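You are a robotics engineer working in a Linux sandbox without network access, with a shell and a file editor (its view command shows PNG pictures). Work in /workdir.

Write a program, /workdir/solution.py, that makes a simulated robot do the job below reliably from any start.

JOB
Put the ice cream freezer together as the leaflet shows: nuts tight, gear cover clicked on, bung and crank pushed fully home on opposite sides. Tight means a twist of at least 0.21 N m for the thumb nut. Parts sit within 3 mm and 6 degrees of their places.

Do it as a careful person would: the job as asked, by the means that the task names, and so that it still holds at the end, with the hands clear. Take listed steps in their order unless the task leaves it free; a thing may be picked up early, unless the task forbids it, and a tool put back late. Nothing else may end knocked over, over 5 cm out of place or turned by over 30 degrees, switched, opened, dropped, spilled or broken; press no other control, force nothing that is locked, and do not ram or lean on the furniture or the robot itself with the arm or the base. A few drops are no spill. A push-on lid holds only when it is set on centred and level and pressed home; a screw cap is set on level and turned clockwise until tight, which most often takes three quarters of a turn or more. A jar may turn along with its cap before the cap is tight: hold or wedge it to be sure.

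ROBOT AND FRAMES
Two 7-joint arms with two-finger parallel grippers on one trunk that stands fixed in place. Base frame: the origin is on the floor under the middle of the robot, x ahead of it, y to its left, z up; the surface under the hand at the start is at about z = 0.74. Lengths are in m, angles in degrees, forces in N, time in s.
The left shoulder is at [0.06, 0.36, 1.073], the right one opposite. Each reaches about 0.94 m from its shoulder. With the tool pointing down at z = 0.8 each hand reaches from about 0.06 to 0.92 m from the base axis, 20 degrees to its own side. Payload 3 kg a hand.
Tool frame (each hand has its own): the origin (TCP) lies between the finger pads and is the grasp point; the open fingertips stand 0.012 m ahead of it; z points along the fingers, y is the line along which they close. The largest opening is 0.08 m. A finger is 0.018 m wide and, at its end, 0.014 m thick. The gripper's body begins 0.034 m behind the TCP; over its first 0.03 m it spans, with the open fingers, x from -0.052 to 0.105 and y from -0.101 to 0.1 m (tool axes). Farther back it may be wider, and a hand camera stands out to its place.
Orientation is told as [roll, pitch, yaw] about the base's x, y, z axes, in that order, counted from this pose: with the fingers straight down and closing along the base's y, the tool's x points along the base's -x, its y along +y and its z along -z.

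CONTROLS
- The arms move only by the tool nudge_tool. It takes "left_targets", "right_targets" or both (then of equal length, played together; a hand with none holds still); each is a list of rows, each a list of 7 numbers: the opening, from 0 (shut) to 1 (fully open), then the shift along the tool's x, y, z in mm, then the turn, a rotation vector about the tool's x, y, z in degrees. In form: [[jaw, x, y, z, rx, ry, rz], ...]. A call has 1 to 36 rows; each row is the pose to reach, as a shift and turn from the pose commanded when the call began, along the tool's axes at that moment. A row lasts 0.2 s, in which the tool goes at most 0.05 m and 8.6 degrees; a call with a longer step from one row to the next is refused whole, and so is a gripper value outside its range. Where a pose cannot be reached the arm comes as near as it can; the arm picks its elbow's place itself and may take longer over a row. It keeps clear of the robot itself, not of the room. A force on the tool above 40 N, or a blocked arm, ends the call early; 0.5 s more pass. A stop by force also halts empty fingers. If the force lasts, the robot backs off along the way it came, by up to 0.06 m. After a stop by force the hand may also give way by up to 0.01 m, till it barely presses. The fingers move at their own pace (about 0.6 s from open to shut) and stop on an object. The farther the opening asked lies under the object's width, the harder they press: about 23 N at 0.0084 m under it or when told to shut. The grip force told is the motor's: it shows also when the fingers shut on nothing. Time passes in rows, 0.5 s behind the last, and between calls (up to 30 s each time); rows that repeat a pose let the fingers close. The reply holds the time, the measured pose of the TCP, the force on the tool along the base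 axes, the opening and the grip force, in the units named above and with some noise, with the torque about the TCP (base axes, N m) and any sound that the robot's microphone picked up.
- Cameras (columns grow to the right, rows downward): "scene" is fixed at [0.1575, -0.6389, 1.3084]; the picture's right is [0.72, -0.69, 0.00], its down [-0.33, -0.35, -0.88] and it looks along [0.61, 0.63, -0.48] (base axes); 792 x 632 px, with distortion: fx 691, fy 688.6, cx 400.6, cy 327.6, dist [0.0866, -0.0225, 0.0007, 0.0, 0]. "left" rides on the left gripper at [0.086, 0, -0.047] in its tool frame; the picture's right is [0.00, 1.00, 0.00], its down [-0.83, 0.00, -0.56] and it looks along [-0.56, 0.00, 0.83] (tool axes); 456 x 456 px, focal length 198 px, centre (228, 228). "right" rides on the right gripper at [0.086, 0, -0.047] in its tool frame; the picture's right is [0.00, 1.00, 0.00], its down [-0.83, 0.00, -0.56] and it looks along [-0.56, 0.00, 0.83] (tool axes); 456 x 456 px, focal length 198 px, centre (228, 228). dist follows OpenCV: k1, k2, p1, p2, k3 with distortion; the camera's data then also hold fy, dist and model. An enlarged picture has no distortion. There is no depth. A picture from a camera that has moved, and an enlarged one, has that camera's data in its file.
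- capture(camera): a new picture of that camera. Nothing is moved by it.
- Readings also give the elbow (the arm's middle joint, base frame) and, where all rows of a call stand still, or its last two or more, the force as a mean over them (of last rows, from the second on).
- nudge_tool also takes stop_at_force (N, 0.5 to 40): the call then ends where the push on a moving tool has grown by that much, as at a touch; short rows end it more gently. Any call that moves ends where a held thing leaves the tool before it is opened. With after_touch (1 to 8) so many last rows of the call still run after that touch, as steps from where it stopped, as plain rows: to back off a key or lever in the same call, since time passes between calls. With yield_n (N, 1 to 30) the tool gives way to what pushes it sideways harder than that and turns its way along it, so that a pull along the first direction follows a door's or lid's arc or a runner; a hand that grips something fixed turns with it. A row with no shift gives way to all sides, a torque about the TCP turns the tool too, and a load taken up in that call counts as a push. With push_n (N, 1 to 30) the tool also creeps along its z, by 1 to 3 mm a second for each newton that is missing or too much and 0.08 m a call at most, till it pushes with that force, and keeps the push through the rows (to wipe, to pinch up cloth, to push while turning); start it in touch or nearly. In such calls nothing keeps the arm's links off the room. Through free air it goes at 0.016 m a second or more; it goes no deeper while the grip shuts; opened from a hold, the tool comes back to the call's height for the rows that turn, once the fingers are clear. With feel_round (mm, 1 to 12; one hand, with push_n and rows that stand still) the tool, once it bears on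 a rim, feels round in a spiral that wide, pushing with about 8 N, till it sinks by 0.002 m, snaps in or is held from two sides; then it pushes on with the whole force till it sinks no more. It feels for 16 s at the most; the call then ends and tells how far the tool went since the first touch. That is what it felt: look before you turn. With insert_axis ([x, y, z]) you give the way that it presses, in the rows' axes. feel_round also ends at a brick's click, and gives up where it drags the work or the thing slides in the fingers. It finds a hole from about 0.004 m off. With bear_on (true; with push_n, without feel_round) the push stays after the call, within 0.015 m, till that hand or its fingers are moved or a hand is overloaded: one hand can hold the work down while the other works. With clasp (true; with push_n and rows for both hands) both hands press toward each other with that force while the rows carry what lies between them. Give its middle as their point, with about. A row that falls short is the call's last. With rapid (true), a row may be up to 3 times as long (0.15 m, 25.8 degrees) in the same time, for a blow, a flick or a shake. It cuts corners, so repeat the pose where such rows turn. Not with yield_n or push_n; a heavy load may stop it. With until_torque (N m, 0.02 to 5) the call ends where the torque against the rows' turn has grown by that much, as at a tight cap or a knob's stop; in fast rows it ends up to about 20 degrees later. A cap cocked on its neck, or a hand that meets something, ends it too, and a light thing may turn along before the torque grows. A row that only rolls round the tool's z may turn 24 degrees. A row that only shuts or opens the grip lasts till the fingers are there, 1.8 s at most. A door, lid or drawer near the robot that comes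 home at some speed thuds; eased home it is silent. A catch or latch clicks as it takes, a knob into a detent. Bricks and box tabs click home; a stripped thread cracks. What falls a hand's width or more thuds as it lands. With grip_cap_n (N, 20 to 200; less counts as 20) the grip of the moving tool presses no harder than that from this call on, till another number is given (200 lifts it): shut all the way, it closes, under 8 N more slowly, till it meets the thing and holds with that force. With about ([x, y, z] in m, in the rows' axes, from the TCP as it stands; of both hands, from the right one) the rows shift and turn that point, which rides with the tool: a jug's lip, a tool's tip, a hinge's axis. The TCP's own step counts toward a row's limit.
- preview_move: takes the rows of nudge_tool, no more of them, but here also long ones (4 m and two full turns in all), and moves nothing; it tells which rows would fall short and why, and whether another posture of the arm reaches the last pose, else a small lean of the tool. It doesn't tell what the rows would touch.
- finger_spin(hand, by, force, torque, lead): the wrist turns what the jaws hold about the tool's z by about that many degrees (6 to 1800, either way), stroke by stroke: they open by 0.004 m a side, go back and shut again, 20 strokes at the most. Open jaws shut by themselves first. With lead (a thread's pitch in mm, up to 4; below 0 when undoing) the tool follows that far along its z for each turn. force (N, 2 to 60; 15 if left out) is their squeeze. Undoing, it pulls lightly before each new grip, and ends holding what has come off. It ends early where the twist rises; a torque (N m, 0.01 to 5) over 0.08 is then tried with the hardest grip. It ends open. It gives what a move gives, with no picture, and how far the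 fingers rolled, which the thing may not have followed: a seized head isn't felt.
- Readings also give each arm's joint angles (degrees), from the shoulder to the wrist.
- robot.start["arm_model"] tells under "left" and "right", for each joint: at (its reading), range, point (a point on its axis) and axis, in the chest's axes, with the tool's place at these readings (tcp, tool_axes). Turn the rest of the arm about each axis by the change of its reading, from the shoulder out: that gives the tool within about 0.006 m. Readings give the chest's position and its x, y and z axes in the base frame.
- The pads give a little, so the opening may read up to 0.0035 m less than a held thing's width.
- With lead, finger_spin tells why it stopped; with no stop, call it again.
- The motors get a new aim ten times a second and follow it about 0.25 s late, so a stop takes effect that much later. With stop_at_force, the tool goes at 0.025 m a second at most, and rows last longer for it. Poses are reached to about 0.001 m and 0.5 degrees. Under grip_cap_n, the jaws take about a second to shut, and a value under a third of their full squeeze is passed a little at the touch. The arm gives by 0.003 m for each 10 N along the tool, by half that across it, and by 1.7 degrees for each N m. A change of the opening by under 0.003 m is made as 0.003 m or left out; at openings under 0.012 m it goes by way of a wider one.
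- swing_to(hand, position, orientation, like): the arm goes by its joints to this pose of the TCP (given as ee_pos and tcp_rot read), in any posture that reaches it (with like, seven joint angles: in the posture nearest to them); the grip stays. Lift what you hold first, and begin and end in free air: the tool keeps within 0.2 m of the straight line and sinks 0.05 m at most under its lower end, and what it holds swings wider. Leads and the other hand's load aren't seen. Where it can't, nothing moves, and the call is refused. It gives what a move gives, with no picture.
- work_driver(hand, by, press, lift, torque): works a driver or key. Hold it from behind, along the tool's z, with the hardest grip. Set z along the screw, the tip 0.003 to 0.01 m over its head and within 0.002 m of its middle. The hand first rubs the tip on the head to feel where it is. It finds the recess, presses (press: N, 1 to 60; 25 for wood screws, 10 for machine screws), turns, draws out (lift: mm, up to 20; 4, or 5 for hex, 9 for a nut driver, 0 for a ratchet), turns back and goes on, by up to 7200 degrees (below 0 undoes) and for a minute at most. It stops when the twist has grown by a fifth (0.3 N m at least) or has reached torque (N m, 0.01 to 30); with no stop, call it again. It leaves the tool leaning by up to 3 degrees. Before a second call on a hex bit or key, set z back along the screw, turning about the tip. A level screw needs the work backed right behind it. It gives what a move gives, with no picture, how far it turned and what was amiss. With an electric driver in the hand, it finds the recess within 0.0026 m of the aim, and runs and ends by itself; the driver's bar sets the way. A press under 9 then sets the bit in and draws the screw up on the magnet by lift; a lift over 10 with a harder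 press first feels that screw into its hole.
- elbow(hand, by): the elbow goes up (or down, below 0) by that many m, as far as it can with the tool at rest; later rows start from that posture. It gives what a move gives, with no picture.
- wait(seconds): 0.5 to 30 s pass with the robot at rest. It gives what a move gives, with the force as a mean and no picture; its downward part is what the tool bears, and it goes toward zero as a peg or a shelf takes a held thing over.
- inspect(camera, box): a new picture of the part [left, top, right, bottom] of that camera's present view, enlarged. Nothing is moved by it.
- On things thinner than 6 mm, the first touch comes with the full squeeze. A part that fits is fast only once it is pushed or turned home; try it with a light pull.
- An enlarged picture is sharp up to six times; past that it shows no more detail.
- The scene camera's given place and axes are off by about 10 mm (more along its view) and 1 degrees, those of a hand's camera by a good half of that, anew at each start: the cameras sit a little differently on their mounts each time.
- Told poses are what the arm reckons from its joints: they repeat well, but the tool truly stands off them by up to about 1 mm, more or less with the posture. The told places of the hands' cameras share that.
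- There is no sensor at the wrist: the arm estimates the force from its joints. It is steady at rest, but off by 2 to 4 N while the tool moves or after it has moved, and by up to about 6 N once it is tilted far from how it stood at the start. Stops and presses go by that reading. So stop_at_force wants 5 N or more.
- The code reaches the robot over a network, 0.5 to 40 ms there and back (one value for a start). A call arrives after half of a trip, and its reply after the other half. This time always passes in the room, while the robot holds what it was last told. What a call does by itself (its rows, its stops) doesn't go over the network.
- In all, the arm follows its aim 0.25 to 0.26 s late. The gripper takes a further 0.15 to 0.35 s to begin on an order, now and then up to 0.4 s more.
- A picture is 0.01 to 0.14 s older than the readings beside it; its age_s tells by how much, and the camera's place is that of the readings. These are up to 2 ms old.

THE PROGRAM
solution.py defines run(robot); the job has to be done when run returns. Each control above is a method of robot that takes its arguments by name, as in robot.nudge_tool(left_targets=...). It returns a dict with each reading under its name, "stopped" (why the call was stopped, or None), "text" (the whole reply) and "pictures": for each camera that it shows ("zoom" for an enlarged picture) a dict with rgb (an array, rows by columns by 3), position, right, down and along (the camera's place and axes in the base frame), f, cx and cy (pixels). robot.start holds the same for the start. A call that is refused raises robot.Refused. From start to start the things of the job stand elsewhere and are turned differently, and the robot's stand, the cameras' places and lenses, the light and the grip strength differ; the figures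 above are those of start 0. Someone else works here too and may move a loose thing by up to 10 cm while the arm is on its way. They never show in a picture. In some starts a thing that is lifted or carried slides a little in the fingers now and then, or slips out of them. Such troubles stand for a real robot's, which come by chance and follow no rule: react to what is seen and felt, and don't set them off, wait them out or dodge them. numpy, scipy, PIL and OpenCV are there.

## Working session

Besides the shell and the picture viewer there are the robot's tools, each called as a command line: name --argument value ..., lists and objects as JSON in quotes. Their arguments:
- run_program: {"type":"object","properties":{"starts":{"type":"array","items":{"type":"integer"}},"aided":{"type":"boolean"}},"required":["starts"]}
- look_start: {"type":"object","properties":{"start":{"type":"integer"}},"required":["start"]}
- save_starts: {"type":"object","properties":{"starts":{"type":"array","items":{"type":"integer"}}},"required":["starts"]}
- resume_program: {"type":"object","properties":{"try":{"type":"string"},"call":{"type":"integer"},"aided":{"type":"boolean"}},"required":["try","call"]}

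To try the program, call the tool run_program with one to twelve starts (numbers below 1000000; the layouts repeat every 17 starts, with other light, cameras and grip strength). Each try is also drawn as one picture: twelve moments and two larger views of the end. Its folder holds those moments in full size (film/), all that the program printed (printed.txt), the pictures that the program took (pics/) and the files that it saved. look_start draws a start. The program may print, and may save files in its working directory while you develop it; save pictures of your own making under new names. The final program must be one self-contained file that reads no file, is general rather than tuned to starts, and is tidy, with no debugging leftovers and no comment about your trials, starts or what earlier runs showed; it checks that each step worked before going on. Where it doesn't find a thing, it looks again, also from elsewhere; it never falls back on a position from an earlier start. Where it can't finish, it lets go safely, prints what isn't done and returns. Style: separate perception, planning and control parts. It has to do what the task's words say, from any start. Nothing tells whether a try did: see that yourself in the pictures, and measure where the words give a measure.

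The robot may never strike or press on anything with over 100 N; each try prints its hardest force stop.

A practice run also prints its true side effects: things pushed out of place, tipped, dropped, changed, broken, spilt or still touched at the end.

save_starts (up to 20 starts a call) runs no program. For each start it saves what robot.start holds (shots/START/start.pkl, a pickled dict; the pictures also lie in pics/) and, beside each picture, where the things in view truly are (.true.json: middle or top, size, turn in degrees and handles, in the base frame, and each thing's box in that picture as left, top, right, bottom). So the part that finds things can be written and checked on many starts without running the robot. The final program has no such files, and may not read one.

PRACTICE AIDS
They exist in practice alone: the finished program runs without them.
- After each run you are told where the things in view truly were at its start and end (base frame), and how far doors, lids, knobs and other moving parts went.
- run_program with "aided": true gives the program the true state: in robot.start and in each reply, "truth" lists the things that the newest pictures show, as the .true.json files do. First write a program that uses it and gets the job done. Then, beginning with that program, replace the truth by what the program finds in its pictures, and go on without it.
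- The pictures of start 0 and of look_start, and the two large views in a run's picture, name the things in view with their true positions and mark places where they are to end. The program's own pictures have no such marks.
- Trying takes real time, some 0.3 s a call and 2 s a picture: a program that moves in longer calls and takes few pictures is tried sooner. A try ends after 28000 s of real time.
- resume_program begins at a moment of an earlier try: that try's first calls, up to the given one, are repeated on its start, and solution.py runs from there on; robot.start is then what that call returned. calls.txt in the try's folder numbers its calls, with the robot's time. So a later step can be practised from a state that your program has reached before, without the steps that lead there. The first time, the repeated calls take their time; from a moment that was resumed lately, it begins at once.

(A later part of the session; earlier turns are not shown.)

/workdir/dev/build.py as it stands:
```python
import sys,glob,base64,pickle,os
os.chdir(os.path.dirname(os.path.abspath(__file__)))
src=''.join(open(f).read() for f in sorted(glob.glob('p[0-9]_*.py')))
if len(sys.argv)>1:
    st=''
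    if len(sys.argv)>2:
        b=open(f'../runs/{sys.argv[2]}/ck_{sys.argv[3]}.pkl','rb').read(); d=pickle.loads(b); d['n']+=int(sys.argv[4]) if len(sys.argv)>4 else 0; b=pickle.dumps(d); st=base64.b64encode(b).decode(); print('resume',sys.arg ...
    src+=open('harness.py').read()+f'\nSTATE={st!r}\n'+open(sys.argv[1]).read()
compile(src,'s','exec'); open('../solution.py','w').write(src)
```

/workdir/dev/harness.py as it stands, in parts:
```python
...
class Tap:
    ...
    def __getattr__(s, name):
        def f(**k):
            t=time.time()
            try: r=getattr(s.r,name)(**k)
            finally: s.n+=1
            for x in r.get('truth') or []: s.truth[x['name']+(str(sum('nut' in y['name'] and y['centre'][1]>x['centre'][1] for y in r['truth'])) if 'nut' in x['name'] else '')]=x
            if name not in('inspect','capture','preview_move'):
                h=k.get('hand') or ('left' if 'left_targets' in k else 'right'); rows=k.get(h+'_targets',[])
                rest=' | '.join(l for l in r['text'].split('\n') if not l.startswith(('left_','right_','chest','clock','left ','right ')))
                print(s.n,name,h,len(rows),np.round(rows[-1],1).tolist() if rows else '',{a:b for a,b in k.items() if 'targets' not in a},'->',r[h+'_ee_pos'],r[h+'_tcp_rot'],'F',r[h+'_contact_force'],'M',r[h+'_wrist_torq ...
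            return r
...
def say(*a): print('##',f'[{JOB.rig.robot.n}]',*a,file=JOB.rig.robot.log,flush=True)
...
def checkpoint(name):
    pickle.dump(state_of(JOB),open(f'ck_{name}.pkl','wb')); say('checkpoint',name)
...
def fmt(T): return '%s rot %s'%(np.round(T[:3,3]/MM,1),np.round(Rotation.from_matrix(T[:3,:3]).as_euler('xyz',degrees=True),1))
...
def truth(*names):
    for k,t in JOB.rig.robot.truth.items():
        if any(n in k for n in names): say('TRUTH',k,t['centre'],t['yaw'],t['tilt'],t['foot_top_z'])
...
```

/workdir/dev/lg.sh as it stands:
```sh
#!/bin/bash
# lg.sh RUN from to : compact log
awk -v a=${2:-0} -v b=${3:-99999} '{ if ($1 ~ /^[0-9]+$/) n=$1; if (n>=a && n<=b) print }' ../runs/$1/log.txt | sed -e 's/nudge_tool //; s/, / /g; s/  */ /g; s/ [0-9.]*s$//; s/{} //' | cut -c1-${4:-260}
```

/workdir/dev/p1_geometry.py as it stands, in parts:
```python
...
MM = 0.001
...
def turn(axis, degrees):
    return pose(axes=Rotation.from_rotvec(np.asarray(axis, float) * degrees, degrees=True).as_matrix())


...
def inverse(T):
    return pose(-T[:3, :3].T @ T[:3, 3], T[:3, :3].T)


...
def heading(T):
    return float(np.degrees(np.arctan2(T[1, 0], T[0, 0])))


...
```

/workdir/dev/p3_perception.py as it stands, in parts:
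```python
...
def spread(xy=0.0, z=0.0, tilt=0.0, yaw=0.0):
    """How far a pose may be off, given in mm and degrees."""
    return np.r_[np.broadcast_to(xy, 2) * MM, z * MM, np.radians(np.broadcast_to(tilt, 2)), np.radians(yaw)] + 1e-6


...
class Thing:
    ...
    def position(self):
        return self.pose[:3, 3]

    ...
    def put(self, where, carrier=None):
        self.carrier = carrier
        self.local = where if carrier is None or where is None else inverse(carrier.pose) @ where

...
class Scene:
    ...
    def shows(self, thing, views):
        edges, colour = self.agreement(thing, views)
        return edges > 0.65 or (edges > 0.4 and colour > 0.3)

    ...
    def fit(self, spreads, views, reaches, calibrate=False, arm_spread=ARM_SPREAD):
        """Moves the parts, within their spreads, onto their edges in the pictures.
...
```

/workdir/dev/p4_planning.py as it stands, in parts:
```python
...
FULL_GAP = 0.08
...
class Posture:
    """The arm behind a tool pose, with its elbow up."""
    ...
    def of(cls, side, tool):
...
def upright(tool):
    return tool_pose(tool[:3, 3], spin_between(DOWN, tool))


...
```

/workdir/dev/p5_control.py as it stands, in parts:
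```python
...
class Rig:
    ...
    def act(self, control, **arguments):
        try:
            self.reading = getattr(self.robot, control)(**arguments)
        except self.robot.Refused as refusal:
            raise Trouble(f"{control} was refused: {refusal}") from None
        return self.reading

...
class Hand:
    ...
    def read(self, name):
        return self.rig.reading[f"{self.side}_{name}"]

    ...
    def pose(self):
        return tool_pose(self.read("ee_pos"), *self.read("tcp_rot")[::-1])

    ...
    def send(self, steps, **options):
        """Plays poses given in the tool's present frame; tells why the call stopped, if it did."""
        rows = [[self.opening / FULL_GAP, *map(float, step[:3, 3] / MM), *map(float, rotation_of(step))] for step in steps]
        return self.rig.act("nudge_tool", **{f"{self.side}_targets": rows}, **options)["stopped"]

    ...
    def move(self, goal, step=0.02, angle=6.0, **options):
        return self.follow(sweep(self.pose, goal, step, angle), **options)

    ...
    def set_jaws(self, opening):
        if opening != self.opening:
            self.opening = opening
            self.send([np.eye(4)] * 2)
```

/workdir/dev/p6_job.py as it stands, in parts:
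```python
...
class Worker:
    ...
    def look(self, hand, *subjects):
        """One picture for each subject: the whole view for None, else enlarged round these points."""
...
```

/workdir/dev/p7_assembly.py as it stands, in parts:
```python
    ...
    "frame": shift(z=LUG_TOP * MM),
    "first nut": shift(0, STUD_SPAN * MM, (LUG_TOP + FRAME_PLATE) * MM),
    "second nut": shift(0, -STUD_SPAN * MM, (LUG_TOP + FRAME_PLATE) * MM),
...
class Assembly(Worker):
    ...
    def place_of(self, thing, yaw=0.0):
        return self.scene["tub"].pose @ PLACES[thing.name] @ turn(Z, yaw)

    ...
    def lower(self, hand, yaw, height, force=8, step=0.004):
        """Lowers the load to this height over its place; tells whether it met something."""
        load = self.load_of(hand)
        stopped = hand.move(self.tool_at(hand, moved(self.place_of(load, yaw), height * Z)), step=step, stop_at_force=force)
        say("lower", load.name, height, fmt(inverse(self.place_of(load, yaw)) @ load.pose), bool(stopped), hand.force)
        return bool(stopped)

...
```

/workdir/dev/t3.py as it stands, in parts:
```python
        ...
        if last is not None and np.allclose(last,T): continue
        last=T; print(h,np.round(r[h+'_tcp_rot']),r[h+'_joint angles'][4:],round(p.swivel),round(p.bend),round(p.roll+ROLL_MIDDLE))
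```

```bash
cd /workdir/dev; python3 - <<'E'
s=open('p5_control.py').read()
s+='''
    def roll(self, degrees, opening, step=24.0, lead=0.0, **options):
        """Sets the jaws and turns the hand about its axis, going ahead by the lead for each turn."""
        self.opening, count = opening, int(np.ceil(abs(degrees) / step))
        angles = np.r_[0, 0, np.arange(1, count + 1) / count * degrees]
        rows = [[opening / FULL_GAP, 0, 0, float(lead / MM * angle / 360), 0, 0, float(angle)] for angle in angles]
        return self.rig.act("nudge_tool", **{f"{self.side}_targets": rows}, **options)["stopped"]
'''
open('p5_control.py','w').write(s)
s=open('harness.py').read()
s=s.replace("if not l.startswith(('left_','right_','chest','clock','left ','right ')))","if not l.startswith(('left_','right_','chest','clock')))")
open('harness.py','w').write(s)
E
cat > x.py <<'E'
def experiment(j):
    sc=j.scene; tub=sc['tub']; nut=sc['first nut']; h=j.hands['right']
    yaw=heading(inverse(j.place_of(nut))@nut.pose)
    j.lower(h,yaw,-0.002,7,0.001)
    nut.put(nut.pose); 
    def J7(): return h.read('joint angles')[6]
    def see():
        v=j.look(h,nut.outline); sc.fit({nut:spread(xy=2,z=2)},v,(3,2,1,.6),arm_spread=1e-6); sc.shows(nut,v); say('nut',fmt(nut.pose),'tcp',fmt(h.pose),J7()); return nut.position
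    h.set_jaws(.036); say(J7(),Posture.of('right',h.pose).roll)
    h.roll(-20,.036); say(J7())
    a=see(); h.roll(180 if J7()<-45 else -180,.036); b=see()
    c=(a+b)/2; h.move(pose(np.r_[c[:2],c[2]+.0125],upright(h.pose)[:3,:3]),step=.003)
    sg=np.sign((lambda a:(h.roll(20,.036),J7()-a)[1])(J7())); say('sign',sg)
    h.roll(sg*(-45-sg*150-J7()),.036)
    for k in range(8):
        st=h.roll(290,0,lead=.00125,until_torque=.15); say(k,J7(),h.read('wrist_torque'),h.force,h.gap,st)
        if st: break
        h.roll(-290,.036)
    see(); checkpoint('snug')
    if st:
        for k in range(14):
            if abs(J7()+45)>150 and sg*(J7()+45)>0: h.roll(-200,.036)
            h.roll(8,0,step=4); say(k,J7(),h.read('wrist_torque'),h.force,h.gap); 
            if k%4==3: j.look(h,nut.outline); truth('nut1')
    h.set_jaws(.036); say(h.read('wrist_torque')); see(); truth('nut1','tub')
E
python3 build.py x.py 023_start1 overf
```

```text
resume 023_start1 call 222
```

resume_program --try "023_start1" --call 222 --aided true

```text
start 1: the program ran to its end; ended at 381 s after 30 calls; force stops 0; side effects: none; picture: runs/024_start1/film.png
truly, at the start (base frame, m): wooden freezer tub middle [0.806, 0.104, 0.839], turned -84.0 degrees; cream can middle [0.8, 0.302, 0.81], turned -78.0 degrees; dasher middle [0.79, 0.429, 0.841], turned -96.0 degrees; can lid middle [0.666, 0.331, 0.754], turned -91.0 degrees; gear frame middle [0.747, -0.123, 0.755], turned -82.0 degrees; drive gear middle [0.587, 0.436, 0.751], turned -82.0 degrees; freezer crank middle [0.684, -0.297, 0.752], turned -68.0 degrees; wooden bung middle [0.592, 0.221, 0.75], turned -92.0 degrees; gear cover middle [0.838, -0.323, 0.761], turned -13.0 degrees; thumb nut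 middle [0.595, 0.16, 0.747], turned -4.0 degrees; thumb nut middle [0.584, 0.031, 0.747], turned -2.0 degrees
truly, at the end (base frame, m): wooden freezer tub middle [0.669, 0.052, 0.839], turned -132.0 degrees; cream can middle [0.671, 0.055, 0.824], turned -91.0 degrees; dasher middle [0.67, 0.055, 0.855], turned -132.0 degrees; can lid middle [0.671, 0.054, 0.9], turned -96.0 degrees; gear frame middle [0.647, 0.028, 0.933], turned -132.0 degrees; drive gear middle [0.587, 0.436, 0.751], turned -82.0 degrees; freezer crank middle [0.684, -0.297, 0.752], turned -68.0 degrees; wooden bung middle [0.744, 0.135, 0.845], turned -132.0 degrees; gear cover middle [0.838, -0.323, 0.761], turned -13.0 degrees; thumb nut middle [0.55, 0.17, 0.747], turned -5.0 degrees; thumb nut middle [0.747, -0.016, 0.941], turned -159.0 degrees; ice cream freezer leaflet middle [1.049, -0.279, 0.873], turned -85.0 degrees
```

```bash
cd /workdir/dev; ./lg.sh 024_start1 222 260 330 | grep -E '^## \[|stopped' | sed 's/the commanded pose.*//'
```

```text
223 right 23 [0.0 0.1 0.6 22.5 0.1 -0.4 -0.0] {'stop_at_force': 7} -> [0.7483 -0.0167 0.9469] [0.3 0.6 137.2] F [-1.3 0.4 -1.0] M [0.02 -0.12 0.07] gap 0.0274 stopped in row 16 (right hand): the force on the tool changed by as much as was asked; 
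## [223] lower first nut -0.002 [0.1 0.1 6.3] rot [-0.4 0.1 0. ] True [-1.3 0.4 -1. ]
## [224] -110.7 -65.28111440279702
## [225] -130.0
## [226] nut [747.4 -16.3 934.4] rot [-0.5 0.2 47.3] tcp [748.3 -16.7 947. ] rot [179.8 -0.2 -22.5] -130.0
## [228] nut [746.9 -16.5 934.5] rot [-0.5 0.2 47.3] tcp [748. -17.4 947. ] rot [-179.7 0.1 157. ] 41.3
## [230] sign 1.0
232 right 15 [0.0 0.0 0.0 1.0 0.0 0.0 290.0] {'until_torque': 0.15} -> [0.7471 -0.0157 0.9462] [0.0 0.0 111.1] F [0.0 -0.9 0.8] M [0.08 -0.1 0.05] gap 0.0255 stopped in row 7 (right hand): the torque grew by the amount asked; 
## [232] 0 -85.8 [0.08 -0.1 0.05] [ 0. -0.9 0.8] 0.0255 stopped in row 7 (right hand): the torque grew by the amount asked; 
## [233] nut [747.6 -17. 934.1] rot [-0.5 0.2 47.3] tcp [747.1 -15.7 946.2] rot [-180. 0. -68.9] -85.8
## [233] checkpoint snug
## [234] 0 -78.1 [-0.17 -0.23 0.07] [-1.8 1.6 1. ] 0.0255
## [235] 1 -70.7 [0.1 -0.12 -0.08] [ 0.1 -0.7 -0.4] 0.0255
## [236] 2 -63.0 [0.11 -0.13 -0.07] [-0.7 -1.2 -1.3] 0.0255
## [237] 3 -55.3 [0.02 -0.3 0.06] [-1.7 0.7 -0.9] 0.0255
## [238] TRUTH thumb nut1 [0.747 -0.016 0.941] -78.0 0 [0.934 0.949]
## [239] 4 -47.5 [0.01 0.05 0.08] [ 0.9 -1. 0.2] 0.0255
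## [240] 5 -40.0 [-0.07 -0.12 -0.04] [-0.9 1. 0.9] 0.0255
## [241] 6 -32.4 [-0.02 -0.16 0.09] [-1.9 1.1 0.3] 0.0255
## [242] 7 -24.7 [0.09 -0.25 -0.03] [-1.5 -0.6 -0.4] 0.0255
## [243] TRUTH thumb nut1 [0.747 -0.016 0.941] -110.0 0 [0.934 0.949]
## [244] 8 -17.2 [0.0 -0.1 -0.04] [-0.5 0.4 -0.1] 0.0255
## [245] 9 -9.5 [0.07 -0.09 0.01] [-0.8 -0.7 0.4] 0.0255
## [246] 10 -1.8 [-0.05 -0.17 0.04] [-1.3 -0.5 0.3] 0.0255
## [247] 11 5.8 [0.04 -0.09 -0.08] [-0.1 0.5 -0.4] 0.0255
## [248] TRUTH thumb nut1 [0.747 -0.016 0.941] -142.0 0 [0.933 0.948]
## [249] 12 12.7 [-0.08 -0.34 0.1] [-3.3 1.4 -0.7] 0.0255
## [250] 13 20.3 [-0.02 -0.11 0.0] [-0.6 0.2 -0.6] 0.0255
## [251] [-0.02 -0.08 0.01]
## [252] nut [747.3 -16.7 933.2] rot [-0.5 0.2 47.3] tcp [747.2 -15.9 945.8] rot [180. 0. 178.9] 20.3
## [252] TRUTH wooden freezer tub [0.669 0.052 0.839] -132.0 0 [0.74 0.939]
## [252] TRUTH thumb nut1 [0.747 -0.016 0.941] -159.0 0 [0.933 0.948]
## [252] real s 80
```

```bash
cd /workdir/dev; cat > x.py <<'E'
def experiment(j):
    sc=j.scene; tub=sc['tub']; nut=sc['first nut']; h=j.hands['right']
    def J7(): return h.read('joint angles')[6]
    def see():
        v=j.look(h,nut.outline); sc.fit({nut:spread(xy=2,z=2)},v,(3,2,1,.6),arm_spread=1e-6); say('nut',fmt(nut.pose),'tcp',fmt(h.pose),J7()); truth('nut1'); return nut.position
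    def mean():
        h.send([np.eye(4)]*6); return h.read('wrist_torque')
    h.roll(-195-J7(),.036)
    for k in range(8):
        h.roll(15,0); st=h.roll(275,0,lead=.00125,until_torque=.28); say(k,J7(),h.read('wrist_torque'),mean(),h.force,h.gap,st); see()
        if st or nut.position[2]<.9292: break
        h.roll(-195-J7(),.036)
    checkpoint('snug')
    h.roll(-195-J7(),.036)
    for k in range(26):
        h.roll(11,0,step=6); say(k,J7(),h.read('wrist_torque')[2],mean()[2],h.force,h.gap)
        if k%4==3: j.look(h,nut.outline); truth('nut1')
    h.set_jaws(.036); say(mean()); see(); truth('tub'); say(j.rig.reading['text'])
E
python3 build.py x.py 024_start1 snug
```

```text
resume 024_start1 call 233
```

resume_program --try "024_start1" --call 233 --aided true

```text
start 1: the program ran to its end; ended at 514 s after 92 calls; force stops 0; side effects: none; picture: runs/025_start1/film.png
truly, at the start (base frame, m): wooden freezer tub middle [0.806, 0.104, 0.839], turned -84.0 degrees; cream can middle [0.8, 0.302, 0.81], turned -78.0 degrees; dasher middle [0.79, 0.429, 0.841], turned -96.0 degrees; can lid middle [0.666, 0.331, 0.754], turned -91.0 degrees; gear frame middle [0.747, -0.123, 0.755], turned -82.0 degrees; drive gear middle [0.587, 0.436, 0.751], turned -82.0 degrees; freezer crank middle [0.684, -0.297, 0.752], turned -68.0 degrees; wooden bung middle [0.592, 0.221, 0.75], turned -92.0 degrees; gear cover middle [0.838, -0.323, 0.761], turned -13.0 degrees; thumb nut middle [0.595, 0.16, 0.747], turned -4.0 degrees; thumb nut middle [0.584, 0.031, 0.747], turned -2.0 degrees
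truly, at the end (base frame, m): wooden freezer tub middle [0.67, 0.052, 0.839], turned -133.0 degrees; dasher middle [0.672, 0.055, 0.855], turned -132.0 degrees; can lid middle [0.671, 0.055, 0.9], turned -97.0 degrees; gear frame middle [0.648, 0.029, 0.933], turned -133.0 degrees; drive gear middle [0.587, 0.436, 0.751], turned -82.0 degrees; freezer crank middle [0.684, -0.297, 0.752], turned -68.0 degrees; wooden bung middle [0.746, 0.134, 0.845], turned -133.0 degrees; gear cover middle [0.838, -0.323, 0.761], turned -13.0 degrees; thumb nut middle [0.55, 0.17, 0.747], turned -5.0 degrees; thumb nut middle [0.748, -0.017, 0.936], turned 82.0 degrees; ice cream freezer leaflet middle [1.049, -0.279, 0.873], turned -85.0 degrees
```

```bash
cd /workdir/dev; ./lg.sh 025_start1 222 400 200 | grep -E '^## \[' | sed 's/the commanded pose.*//; s/rot \[[^]]*\]//g; s/stopped in row/STOP/; s/(right hand).*//'
```

```text
## [237] 0 86.2 [0.08 -0.1 -0.09] [0.08 -0.1 -0.07] [-0.1 -3.2 -1. ] 0.0274 None
## [238] nut [746.4 -17.1 932.7]  tcp [747.2 -16.6 944.9]  86.2
## [238] TRUTH thumb nut1 [0.747 -0.016 0.94] 24.0 0 [0.933 0.948]
## [242] 1 94.6 [-0.01 -0.07 0.1] [0.01 -0.06 0.07] [-0.2 -0.3 1.1] 0.027 None
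## [243] nut [746.4 -17.2 932. ]  tcp [746.9 -16. 944.4]  94.6
## [243] TRUTH thumb nut1 [0.747 -0.016 0.94] 93.0 0 [0.932 0.947]
## [247] 2 95.0 [0.05 -0.09 -0.05] [0.04 -0.04 -0.05] [-0.7 -0.7 -0.9] 0.0255 None
## [248] nut [746.5 -17.2 930.9]  tcp [746.9 -15.9 943.1]  94.9
## [248] TRUTH thumb nut1 [0.747 -0.016 0.939] 169.0 0 [0.931 0.946]
## [252] 3 94.5 [0.18 -0.14 0.03] [0.17 -0.14 0.0] [-1. -2. 1.3] 0.0274 None
## [253] nut [746.4 -17.4 930.3]  tcp [747.1 -16.1 942. ]  94.4
## [253] TRUTH thumb nut1 [0.747 -0.016 0.938] -121.0 0 [0.93 0.946]
## [257] 4 95.2 [0.01 -0.16 -0.07] [0.03 -0.11 -0.05] [ 1.5 0. -0.2] 0.0255 None
## [258] nut [746.3 -17.2 929.3]  tcp [746.9 -15.9 941.2]  95.2
## [258] TRUTH thumb nut1 [0.747 -0.016 0.937] -58.0 0 [0.93 0.945]
## [262] 5 95.2 [-0.02 -0.25 -0.09] [-0.08 -0.07 -0.08] [-0.2 1.9 0.9] 0.027 None
## [263] nut [746.3 -17.4 928.7]  tcp [746.9 -16.4 940. ]  95.2
## [263] TRUTH thumb nut1 [0.747 -0.016 0.936] 13.0 0 [0.929 0.944]
## [263] checkpoint snug
## [266] 0 -169.4 0.02 0.04 [ 1.5 -0.9 0.7] 0.0255
## [268] 1 -159.1 0.25 0.12 [ 0.2 -2. 0.8] 0.0255
## [270] 2 -148.7 0.2 0.11 [ 1.3 -2.9 -0.5] 0.0255
## [272] 3 -138.1 -0.01 -0.02 [ 0.7 -2.5 -1.2] 0.0255
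## [273] TRUTH thumb nut1 [0.747 -0.017 0.936] -35.0 0 [0.929 0.944]
## [275] 4 -127.6 0.07 0.06 [ 0.2 -2.3 -0.4] 0.0255
## [277] 5 -117.4 0.15 0.14 [ 2.7 -3.2 -1.3] 0.0255
## [279] 6 -106.7 0.1 0.09 [-1.2 -3.5 -0.4] 0.0255
## [281] 7 -96.3 0.0 -0.01 [ 0.8 -2.9 -1.6] 0.0255
## [282] TRUTH thumb nut1 [0.747 -0.017 0.936] -79.0 0 [0.929 0.944]
## [284] 8 -85.8 0.06 0.07 [ 0.9 -2.7 0.5] 0.0255
## [286] 9 -76.1 -0.12 -0.11 [ 0.5 -4. 0.2] 0.0255
## [288] 10 -65.6 -0.05 -0.05 [-0.6 -5.7 -0.2] 0.0255
## [290] 11 -55.2 -0.08 -0.1 [ 0.8 -1.6 -1.1] 0.0255
## [291] TRUTH thumb nut1 [0.748 -0.016 0.936] -124.0 0 [0.928 0.943]
## [293] 12 -44.8 -0.07 -0.07 [ 2.2 -1.6 -1. ] 0.0255
## [295] 13 -34.1 -0.03 -0.04 [ 0. -2.7 -0.1] 0.0255
## [297] 14 -23.8 -0.05 -0.04 [ 0.5 -2.1 -1. ] 0.0255
## [299] 15 -13.2 0.07 0.03 [-1.5 -0.6 0.4] 0.0255
## [300] TRUTH thumb nut1 [0.748 -0.016 0.936] -168.0 0 [0.928 0.943]
## [302] 16 -2.9 -0.02 -0.02 [-2.3 0.1 0.3] 0.0255
## [304] 17 7.8 -0.09 -0.08 [-4.3 -0.3 1.2] 0.0255
## [306] 18 18.4 -0.07 -0.05 [-2.3 -0.5 2.2] 0.0255
## [308] 19 28.9 -0.09 -0.08 [ 0. 0.3 -1. ] 0.0255
## [309] TRUTH thumb nut1 [0.748 -0.016 0.936] 148.0 0 [0.928 0.943]
## [311] 20 38.6 0.07 0.03 [-0.7 -1.1 0. ] 0.0255
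## [313] 21 48.9 0.1 0.09 [-2.7 1.6 0.6] 0.0255
## [315] 22 59.3 -0.06 -0.06 [-3.2 1.3 -2.3] 0.0255
## [317] 23 70.2 -0.04 -0.1 [-0.6 0.4 0. ] 0.0255
## [318] TRUTH thumb nut1 [0.748 -0.017 0.936] 104.0 0 [0.928 0.943]
## [320] 24 80.7 -0.09 -0.08 [-1.8 0. 0. ] 0.0255
## [322] 25 91.4 0.02 -0.02 [-0.6 -1.5 0.2] 0.0255
## [324] [0.14 -0.08 -0.01]
## [325] nut [747. -17.8 927.8]  tcp [747.4 -15.5 939.8]  91.4
## [325] TRUTH thumb nut1 [0.748 -0.017 0.936] 82.0 0 [0.928 0.943]
## [325] TRUTH wooden freezer tub [0.67 0.052 0.839] -133.0 0 [0.74 0.939]
## [325] clock: 513.7
## [325] real s 483
```

```bash
cd /workdir/dev; ls; wc -l p[0-9]_*.py; cat build.py; cat p1_geometry.py p2_parts.py
```

```text
M0.pkl
base0.py
build.py
e1.py
e2.py
e3.py
e4.py
harness.py
lg.sh
load.py
m1.pkl
m1.py
m2.py
m3.py
m4.py
m5.py
m6.py
m7.py
m8.py
meas.py
mont.py
off.py
p1_geometry.py
p2_parts.py
p3_perception.py
p4_planning.py
p5_control.py
p6_job.py
p7_assembly.py
shapes_par.py
t1.py
t2.py
t3.py
t4.py
vm.py
x.py
  239 p1_geometry.py
  220 p2_parts.py
  533 p3_perception.py
  227 p4_planning.py
   91 p5_control.py
  237 p6_job.py
  276 p7_assembly.py
 1823 total
import sys,glob,base64,pickle,os
os.chdir(os.path.dirname(os.path.abspath(__file__)))
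src=''.join(open(f).read() for f in sorted(glob.glob('p[0-9]_*.py')))
if len(sys.argv)>1:
    st=''
    if len(sys.argv)>2:
        b=open(f'../runs/{sys.argv[2]}/ck_{sys.argv[3]}.pkl','rb').read(); d=pickle.loads(b); d['n']+=int(sys.argv[4]) if len(sys.argv)>4 else 0; b=pickle.dumps(d); st=base64.b64encode(b).decode(); print('resume',sys.argv[2],'call',pickle.loads(b)['n'])
    src+=open('harness.py').read()+f'\nSTATE={st!r}\n'+open(sys.argv[1]).read()
compile(src,'s','exec'); open('../solution.py','w').write(src)
import functools
import itertools
from dataclasses import dataclass, field

import cv2
import numpy as np
from scipy.spatial import cKDTree
from scipy.spatial.transform import Rotation

# ----------------------------------------------------------------------------
# Geometry: poses are 4 x 4 matrices, lengths are in m, angles in degrees
# ----------------------------------------------------------------------------

MM = 0.001
X, Y, Z = np.eye(3)


def unit(v):
    v = np.asarray(v, float)
    return v / (np.linalg.norm(v, axis=-1, keepdims=True) + 1e-12)


def pose(position=(0, 0, 0), axes=None):
    T = np.eye(4)
    T[:3, 3] = position
    if axes is not None:
        T[:3, :3] = axes
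    return T


def shift(x=0.0, y=0.0, z=0.0):
    return pose((x, y, z))


def turn(axis, degrees):
    return pose(axes=Rotation.from_rotvec(np.asarray(axis, float) * degrees, degrees=True).as_matrix())


def twist(v):
    """Pose made of a shift and a rotation vector (radians)."""
    return pose(v[:3], Rotation.from_rotvec(v[3:]).as_matrix())


def inverse(T):
    return pose(-T[:3, :3].T @ T[:3, 3], T[:3, :3].T)


def apply(T, points):
    return np.asarray(points, float) @ T[:3, :3].T + T[:3, 3]


def moved(T, offset):
    """The pose shifted along the base axes."""
    return pose(offset) @ T


def rotation_of(T):
    return Rotation.from_matrix(T[:3, :3]).as_rotvec(degrees=True)


def heading(T):
    return float(np.degrees(np.arctan2(T[1, 0], T[0, 0])))


def lean(T):
    return float(np.degrees(np.arccos(np.clip(T[2, 2], -1, 1))))


def wrap(degrees, period=360.0):
    return (degrees + period / 2) % period - period / 2


def apart(A, B):
    """Distance and angle between two poses."""
    D = inverse(A) @ B
    return float(np.linalg.norm(D[:3, 3])), float(np.linalg.norm(rotation_of(D)))


def between(A, B, share):
    D = inverse(A) @ B
    return A @ twist(share * np.r_[D[:3, 3], np.radians(rotation_of(D))])


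def flat(x, y, z, yaw=0.0):
    return shift(x, y, z) @ turn(Z, yaw)


ALONG_X = turn(Y, 90)


class Shape:
    """A part as solids (boxes and bodies of revolution) and as the edges that show in pictures.

    All measures given to it are in mm.
    """

    def __init__(self):
        self.boxes, self.lathes = [], []
        self.points, self.tangents, self.outlines = [], [], []

    def box(self, low, high, colour, frame=None):
        frame = np.eye(4) if frame is None else frame
        self.boxes.append((frame, np.array(low) * MM, np.array(high) * MM, colour))

    def lathe(self, profile, colour, frame=None):
        """The profile lists (radius, height) and runs out along the bottom, up, and back in."""
        frame = np.eye(4) if frame is None else frame
        self.lathes.append((frame, np.array(profile, float) * MM, colour))

    def _edge(self, points, tangents, frame):
        frame = np.eye(4) if frame is None else frame
        self.points.append(apply(frame, points * MM))
        self.tangents.append(tangents @ frame[:3, :3].T)

    def ring(self, radius, height, count, frame=None):
        a = (np.arange(count) + 0.5) * 2 * np.pi / count
        c, s = np.cos(a), np.sin(a)
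        self._edge(np.c_[radius * c, radius * s, np.full(count, height)], np.c_[-s, c, 0 * a], frame)

    def line(self, a, b, count, frame=None):
        a, b = np.array(a, float), np.array(b, float)
        share = (np.arange(count)[:, None] + 1.0) / (count + 1.0)
        self._edge(a + share * (b - a), np.tile(unit(b - a), (count, 1)), frame)

    def loop(self, corners, count, frame=None):
        for a, b in zip(corners, list(corners[1:]) + [corners[0]]):
            self.line(a, b, count, frame)

    def outline(self, low, high, count, frame=None):
        """The two contour lines of a cone between two (radius, height) pairs."""
        frame = np.eye(4) if frame is None else frame
        self.outlines.append((frame, np.array(low) * MM, np.array(high) * MM, count))

    def edges(self, eye):
        """Points and tangents of all edges as seen from the eye (in the part's frame)."""
        points, tangents = list(self.points), list(self.tangents)
        for frame, (r0, z0), (r1, z1), count in self.outlines:
            e = apply(inverse(frame), eye)
            radius_at_eye = r0 + (r1 - r0) * (e[2] - z0) / (z1 - z0)
            if abs(radius_at_eye) >= np.hypot(e[0], e[1]):
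                continue
            half = np.arccos(radius_at_eye / np.hypot(e[0], e[1]))
            share = (np.arange(count)[:, None] + 1.0) / (count + 1.0)
            for a in np.arctan2(e[1], e[0]) + np.array([half, -half]):
                ends = apply(frame, [[r * np.cos(a), r * np.sin(a), z] for r, z in ((r0, z0), (r1, z1))])
                points.append(ends[0] + share * (ends[1] - ends[0]))
                tangents.append(np.tile(unit(ends[1] - ends[0]), (count, 1)))
        return np.vstack(points), np.vstack(tangents)

    def hides(self, points, eye, slack=1.5 * MM):
        """Which of the points this shape hides from the eye."""
        hidden = np.zeros(len(points), bool)
        length = np.linalg.norm(eye - points, axis=1)
        centre, radius = self.ball()
        if np.linalg.norm(np.cross(centre - points, unit(eye - points)), axis=1).min() > radius:
            return hidden
        for frame, low, high, _ in self.boxes:
            back = inverse(frame)
            o = apply(back, points)
            d = unit(apply(back, eye) - o) + 1e-9
            t0, t1 = (low + 0.2 * MM - o) / d, (high - 0.2 * MM - o) / d
            enter, leave = np.minimum(t0, t1).max(1), np.maximum(t0, t1).min(1)
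            hidden |= (enter < leave) & (leave > slack) & (enter < length)
        for frame, profile, _ in self.lathes:
            back = inverse(frame)
            o = apply(back, points)
            d = unit(apply(back, eye) - o) + 1e-9
            for (r0, z0), (r1, z1) in zip(profile[:-1], profile[1:]):
                if abs(z1 - z0) < 1e-6:
                    t = (z0 - o[:, 2]) / d[:, 2]
                    r = np.hypot(o[:, 0] + t * d[:, 0], o[:, 1] + t * d[:, 1])
                    hidden |= (t > slack) & (t < length) & (r > min(r0, r1)) & (r < max(r0, r1))
                    continue
                slope = (r1 - r0) / (z1 - z0)
                r = r0 + slope * (o[:, 2] - z0)
                a = d[:, 0] ** 2 + d[:, 1] ** 2 - (slope * d[:, 2]) ** 2 + 1e-12
                b = o[:, 0] * d[:, 0] + o[:, 1] * d[:, 1] - r * slope * d[:, 2]
                root = b * b - a * (o[:, 0] ** 2 + o[:, 1] ** 2 - r * r)
                for sign in (-1, 1):
                    t = (-b + sign * np.sqrt(np.maximum(root, 0))) / a
                    z = o[:, 2] + t * d[:, 2]
                    hidden |= (root > 1e-7) & (t > slack) & (t < length) & (z > min(z0, z1)) & (z < max(z0, z1))
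        return hidden

    @functools.cache
    def hulls(self):
        """For each solid, points that span it."""
        found = [apply(frame, list(itertools.product(*zip(low, high)))) for frame, low, high, _ in self.boxes]
        for frame, profile, _ in self.lathes:
            found.append(apply(frame, [(r * np.cos(a), r * np.sin(a), z)
                                       for r, z in profile for a in np.arange(16) * np.pi / 8]))
        return found

    @functools.cache
    def ball(self):
        """Middle and radius of a ball round the shape."""
        points = np.vstack(self.hulls())
        centre = (points.min(0) + points.max(0)) / 2
        return centre, float(np.linalg.norm(points - centre, axis=1).max())

    @functools.cache
    def skin(self, spacing=4 * MM):
        """Points on the surface, with their normals and colours."""
        points, normals, colours = [], [], []

        def add(frame, p, n, colour):
            points.append(apply(frame, p))
            normals.append(np.broadcast_to(n, p.shape) @ frame[:3, :3].T)
            colours.extend([colour] * len(p))

        def ticks(a, b):
            count = max(1, int(np.ceil(abs(b - a) / spacing)))
            return a + (b - a) * (np.arange(count) + 0.5) / count

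        for frame, low, high, colour in self.boxes:
            for k, (side, sign) in itertools.product(range(3), ((low, -1), (high, 1))):
                axes = [[side[k]] if i == k else ticks(low[i], high[i]) for i in range(3)]
                add(frame, np.array(list(itertools.product(*axes))), sign * np.eye(3)[k], colour)
        for frame, profile, colour in self.lathes:
            for a, b in zip(profile[:-1], profile[1:]):
                along, length = unit(b - a), np.linalg.norm(b - a)
                for r, z in a + ticks(0, length)[:, None] * along:
                    w = ticks(0, 2 * np.pi * max(r, 3 * MM)) / max(r, 3 * MM)
                    c, s = np.cos(w), np.sin(w)
                    add(frame, np.c_[r * c, r * s, 0 * w + z], np.c_[along[1] * c, along[1] * s, 0 * w - along[0]], colour)
        return np.vstack(points), np.vstack(normals), np.array(colours)

    def distance(self, points):
        """Distance from the points to the shape's boxes and solid cylinders; 0 inside them."""
        best = np.full(len(points), np.inf)
        for frame, low, high, _ in self.boxes:
            p = apply(inverse(frame), points)
            best = np.minimum(best, np.linalg.norm(np.maximum(np.maximum(low - p, p - high), 0), axis=1))
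        for frame, profile, _ in self.lathes:
            p = apply(inverse(frame), points)
            out = np.maximum(np.hypot(p[:, 0], p[:, 1]) - profile[:, 0].max(), 0)
            up = np.maximum(np.maximum(profile[:, 1].min() - p[:, 2], p[:, 2] - profile[:, 1].max()), 0)
            best = np.minimum(best, np.hypot(out, up))
        return best


# ----------------------------------------------------------------------------
# The parts, each in its own frame: z up from its foot, x toward the crank side
# ----------------------------------------------------------------------------

STUD_SPAN, STUD_TOP, LUG_TOP, RIM_TOP = 104.0, 199.0, 177.0, 165.0
SPOUT_END, SPOUT_HEIGHT = 110.0, 105.0
SOCKET_END, SOCKET_HEIGHT, FRAME_PLATE = 106.0, 21.0, 10.0


def square(half, z):
    return [(half, half, z), (-half, half, z), (-half, -half, z), (half, -half, z)]


def tub_shape():
    s = Shape()
    s.lathe([(0, 0), (79, 0), (90.5, RIM_TOP), (79.5, RIM_TOP), (68, 14), (0, 14)], "wood")
    corners = np.radians(11.25 + 22.5 * np.arange(16))
    for radius, z, count in ((91.8, RIM_TOP - 0.2, 4), (79.9, RIM_TOP - 0.2, 4), (81.3, 0, 2)):
        s.loop([(radius * np.cos(a), radius * np.sin(a), z) for a in corners], count)
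    for angle in (90, -90, 0):
        lug = turn(Z, angle)
        s.box((84, -14, RIM_TOP), (116, 14, LUG_TOP), "green", lug)
        s.box((88, -10, 130), (99, 10, RIM_TOP), "green", lug)
        s.loop([(84.2, -13.7, 176.8), (115.8, -13.7, 176.8), (115.8, 13.7, 176.8), (84.2, 13.7, 176.8)], 5, lug)
        if angle:
            stud = lug @ shift(STUD_SPAN * MM)
            s.lathe([(3, LUG_TOP), (3, STUD_TOP), (0, STUD_TOP)], "mirror", stud)
            s.outline((2.9, LUG_TOP + 1), (2.9, STUD_TOP - 1), 10, stud)
            s.ring(2.2, STUD_TOP, 10, stud)
    spout = shift(z=SPOUT_HEIGHT * MM) @ turn(Y, -90)
    s.lathe([(10.9, 85), (10.9, SPOUT_END), (6, SPOUT_END), (6, 85)], "brass", spout)
    s.outline((10.9, 90), (10.9, SPOUT_END), 8, spout)
    s.ring(10.9, SPOUT_END, 24, spout)
    s.ring(7.7, SPOUT_END, 16, spout)
    s.lathe([(58, 14), (58, 32), (55, 32), (47, 14)], "mirror")
    s.ring(58.3, 32, 24)
    s.ring(54.9, 32, 24)
    return s


@functools.cache
def lugs_shape():
    """What stands above the tub's rim."""
    s = Shape()
    for angle in (90, -90, 0):
        s.box((84, -14, 130), (116, 14, LUG_TOP), "green", turn(Z, angle))
    for side in (1, -1):
        s.box((-3, side * STUD_SPAN - 3, LUG_TOP), (3, side * STUD_SPAN + 3, STUD_TOP), "mirror")
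    return s


def bung_shape():
    s = Shape()
    peg = shift(z=10 * MM) @ ALONG_X
    s.box((-18, -10, 0), (0, 10, 20), "wood")
    s.lathe([(6, 0), (6, 16), (4.3, 18.8), (0, 18.8)], "wood", peg)
    s.outline((6, 0), (6, 16), 8, peg)
    s.ring(4.3, 18.8, 14, peg)
    for j in (9.4, -9.4):
        for k in (9.4, -9.4):
            s.line((-18, j, 10 + k), (0, j, 10 + k), 5)
        for x in (-17.6, -0.6):
            s.line((x, j, 0), (x, j, 20), 5)
            s.line((x, -10, 10 + j), (x, 10, 10 + j), 5)
    return s


def can_shape():
    s = Shape()
    s.lathe([(0, 0), (46, 0), (46, 140), (44.4, 140)], "mirror")
    s.lathe([(44.4, 140), (44.4, 3), (0, 3)], "dark")
    s.ring(44.4, 140, 64)
    s.ring(46, 140, 32)
    s.outline((46, 5), (46, 140), 12)
    return s


def dasher_shape():
    s = Shape()
    s.lathe([(0, 0), (4.5, 0), (4.5, 170), (0, 170)], "mirror")
    s.box((-3.45, -3.45, 170), (3.45, 3.45, 194), "mirror")
    s.outline((4.5, 115), (4.5, 170), 12)
    for a, b in zip(square(3.45, 170), square(3.45, 192)):
        s.line(a, b, 6)
    s.loop(square(3.45, 192), 3)
    s.loop(square(1.5, 194), 2)
    for angle in (0, 90, 180, 270):
        wing, wooden = turn(Z, angle), angle % 180 == 90
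        half = 2.5 if wooden else 1.6
        s.box((33, -half, 22), (40.5, half, 111), "wood" if wooden else "mirror", wing)
        for z in (22, 63, 104):
            s.box((4, -1.6, z), (33, 1.6, z + 7), "mirror", wing)
        for j in (1, -1):
            s.line((6, j * 1.6, 111), (33, j * 1.6, 111), 6, wing)
            s.line((40.5, j * half, 24), (40.5, j * half, 111), 10, wing)
    return s


def block_shape():
    s = Shape()
    s.box((-45, -45, 0), (45, 45, 21), "wood")
    s.loop(square(45, 21), 14)
    s.loop(square(45, 0), 8)
    return s


def lid_shape():
    s = Shape()
    s.lathe([(5.3, 0), (51.5, 0), (51.5, 10), (49.2, 12), (15, 12), (15, 28), (5.3, 28), (5.3, 0)], "steel")
    s.ring(49.2, 12, 56)
    s.ring(15, 28, 24)
    s.ring(15, 12, 24)
    s.ring(5.3, 28, 24)
    s.outline((15, 12), (15, 28), 4)
    return s


def frame_shape():
    s = Shape()
    plate, end, top = FRAME_PLATE, SOCKET_END, 30
    s.lathe([(5.6, 0), (37, 0), (37, 21.2), (32.9, 21.2), (32.9, plate), (5.6, plate), (5.6, 0)], "green")
    for radius, z, count in ((37, 21.2, 40), (32.9, 21.2, 40), (32.9, plate, 30), (5.6, plate, 20), (37, 0, 30)):
        s.ring(radius, z, count)
    for k in (1, -1):
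        s.box((-14, min(k * 35, k * 118), 0), (14, max(k * 35, k * 118), plate), "green")
        for z in (0, plate):
            s.line((-14, k * 118, z), (14, k * 118, z), 6)
            for j in (14, -14):
                s.line((j, k * 38, z), (j, k * 118, z), 12)
        s.ring(3.6, plate, 14, shift(y=k * STUD_SPAN * MM))
        s.line((40.4, k * 9, top), (end, k * 9, top), 12)
        s.line((38, k * 11, 0), (end, k * 11, 0), 12)
        s.line((end, k * 9, plate), (end, k * 9, top), 5)
    s.loop([(end, j, SOCKET_HEIGHT + k) for j, k, _ in square(6, 0)], 4)
    s.box((36, -11, 0), (end, 11, top - 2), "green")
    s.box((40.4, -9, 12), (end, 9, top), "green")
    for x in (40.4, end):
        s.line((x, -9, top), (x, 9, top), 6)
    return s


def nut_shape():
    s = Shape()
    s.lathe([(3.2, 0), (9, 0), (9, 4), (13.7, 4), (13.7, 14), (13, 15), (3.2, 15), (3.2, 0)], "brass")
    s.ring(13.1, 15, 32)
    s.ring(3.2, 15, 24)
    return s


def gear_shape():
    s = Shape()
    s.lathe([(0, 0), (28.5, 0), (28.5, 2), (19.2, 6.6), (0, 6.6)], "brass")
    s.box((-9.6, -9.6, 6), (9.6, 9.6, 22), "brass")
    s.loop(square(9.6, 22), 7)
    s.loop(square(3.85, 22), 6)
    s.ring(19.2, 6.6, 24)
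    s.ring(28, 1.5, 24)
    for a, b in zip(square(9.6, 8), square(9.6, 22)):
        s.line(a, b, 4)
    return s


def cover_shape():
    s = Shape()
    dome = [(37.3, 4.2), (36.2, 12.8), (30.1, 20.3), (11.8, 28.5), (11.8, 40)]
    s.lathe([(0, 0), (32, 0), (32, 4.2), *dome, (10.3, 41.5), (0, 41.5)], "green")
    for low, high in zip(dome, dome[1:]):
        s.outline(low, high, 4)
    s.ring(*dome[0], 40)
    s.ring(*dome[1], 16)
    s.ring(*dome[2], 24)
    s.ring(11, 41, 24)
    return s


def crank_shape():
    """The shank points along -x from the hub's face and the arm hangs along -z."""
    s = Shape()
    s.box((-38, -4, -4), (0, 4, 4), "mirror")
    for j in (4, -4):
        s.line((-38, j, -4), (-38, j, 4), 3)
        s.line((-38, -4, j), (-38, 4, j), 3)
        for k in (4, -4):
            s.line((-38, j, k), (0, j, k), 8)
    s.lathe([(0, 0), (12, 0), (12, 26), (0, 26)], "green", ALONG_X)
    s.outline((12, 1), (12, 25), 6, ALONG_X)
    s.ring(11.5, 0, 20, ALONG_X)
    s.ring(11.5, 25.6, 20, ALONG_X)
    s.box((19, -7, -80), (25, 7, -10), "green")
    for x, y in itertools.product((18.5, 25), (7, -7)):
        s.line((x, y, -14), (x, y, -60), 8)
    handle = shift(z=-72 * MM) @ ALONG_X
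    profile = [(0, 25), (7, 25), (11.8, 33.5), (11.8, 86), (7, 95.5), (0, 95.5)]
    s.lathe(profile, "red", handle)
    for a, b, count in zip(profile[1:4], profile[2:5], (3, 12, 3)):
        s.outline(a, b, count, handle)
    s.ring(7, 95.5, 14, handle)
    return s


@functools.cache
def hand_shape(gap, whole=True):
    """A hand in its tool frame, with the fingers this far apart."""
    s = Shape()
    half = gap / MM / 2
    for side in (turn(Z, 0), turn(Z, 180)):
        s.box((-9, half, -8), (9, half + 14, 12), "finger", side)
        s.box((-10, half + 4, -20), (10, half + 21, -8), "finger", side)
        s.box((-11, half + 4, -34), (11, half + 27, -20), "finger", side)
    s.box((-22, -103, -110), (22, 104, -34), "body")
    if whole:
        s.box((-32, -80, -108), (32, 80, -44), "body")
        s.box((-53, -25, -81), (-30, 25, -42), "body")
        s.box((72, -15, -83), (112, 15, -46), "body")
        s.box((25, -6, -98), (80, 6, -70), "body")
        s.box((-32, -95, -152), (32, 100, -108), "body")
        s.lathe([(0, -290), (47, -290), (47, -105), (0, -105)], "body")
    return s
```

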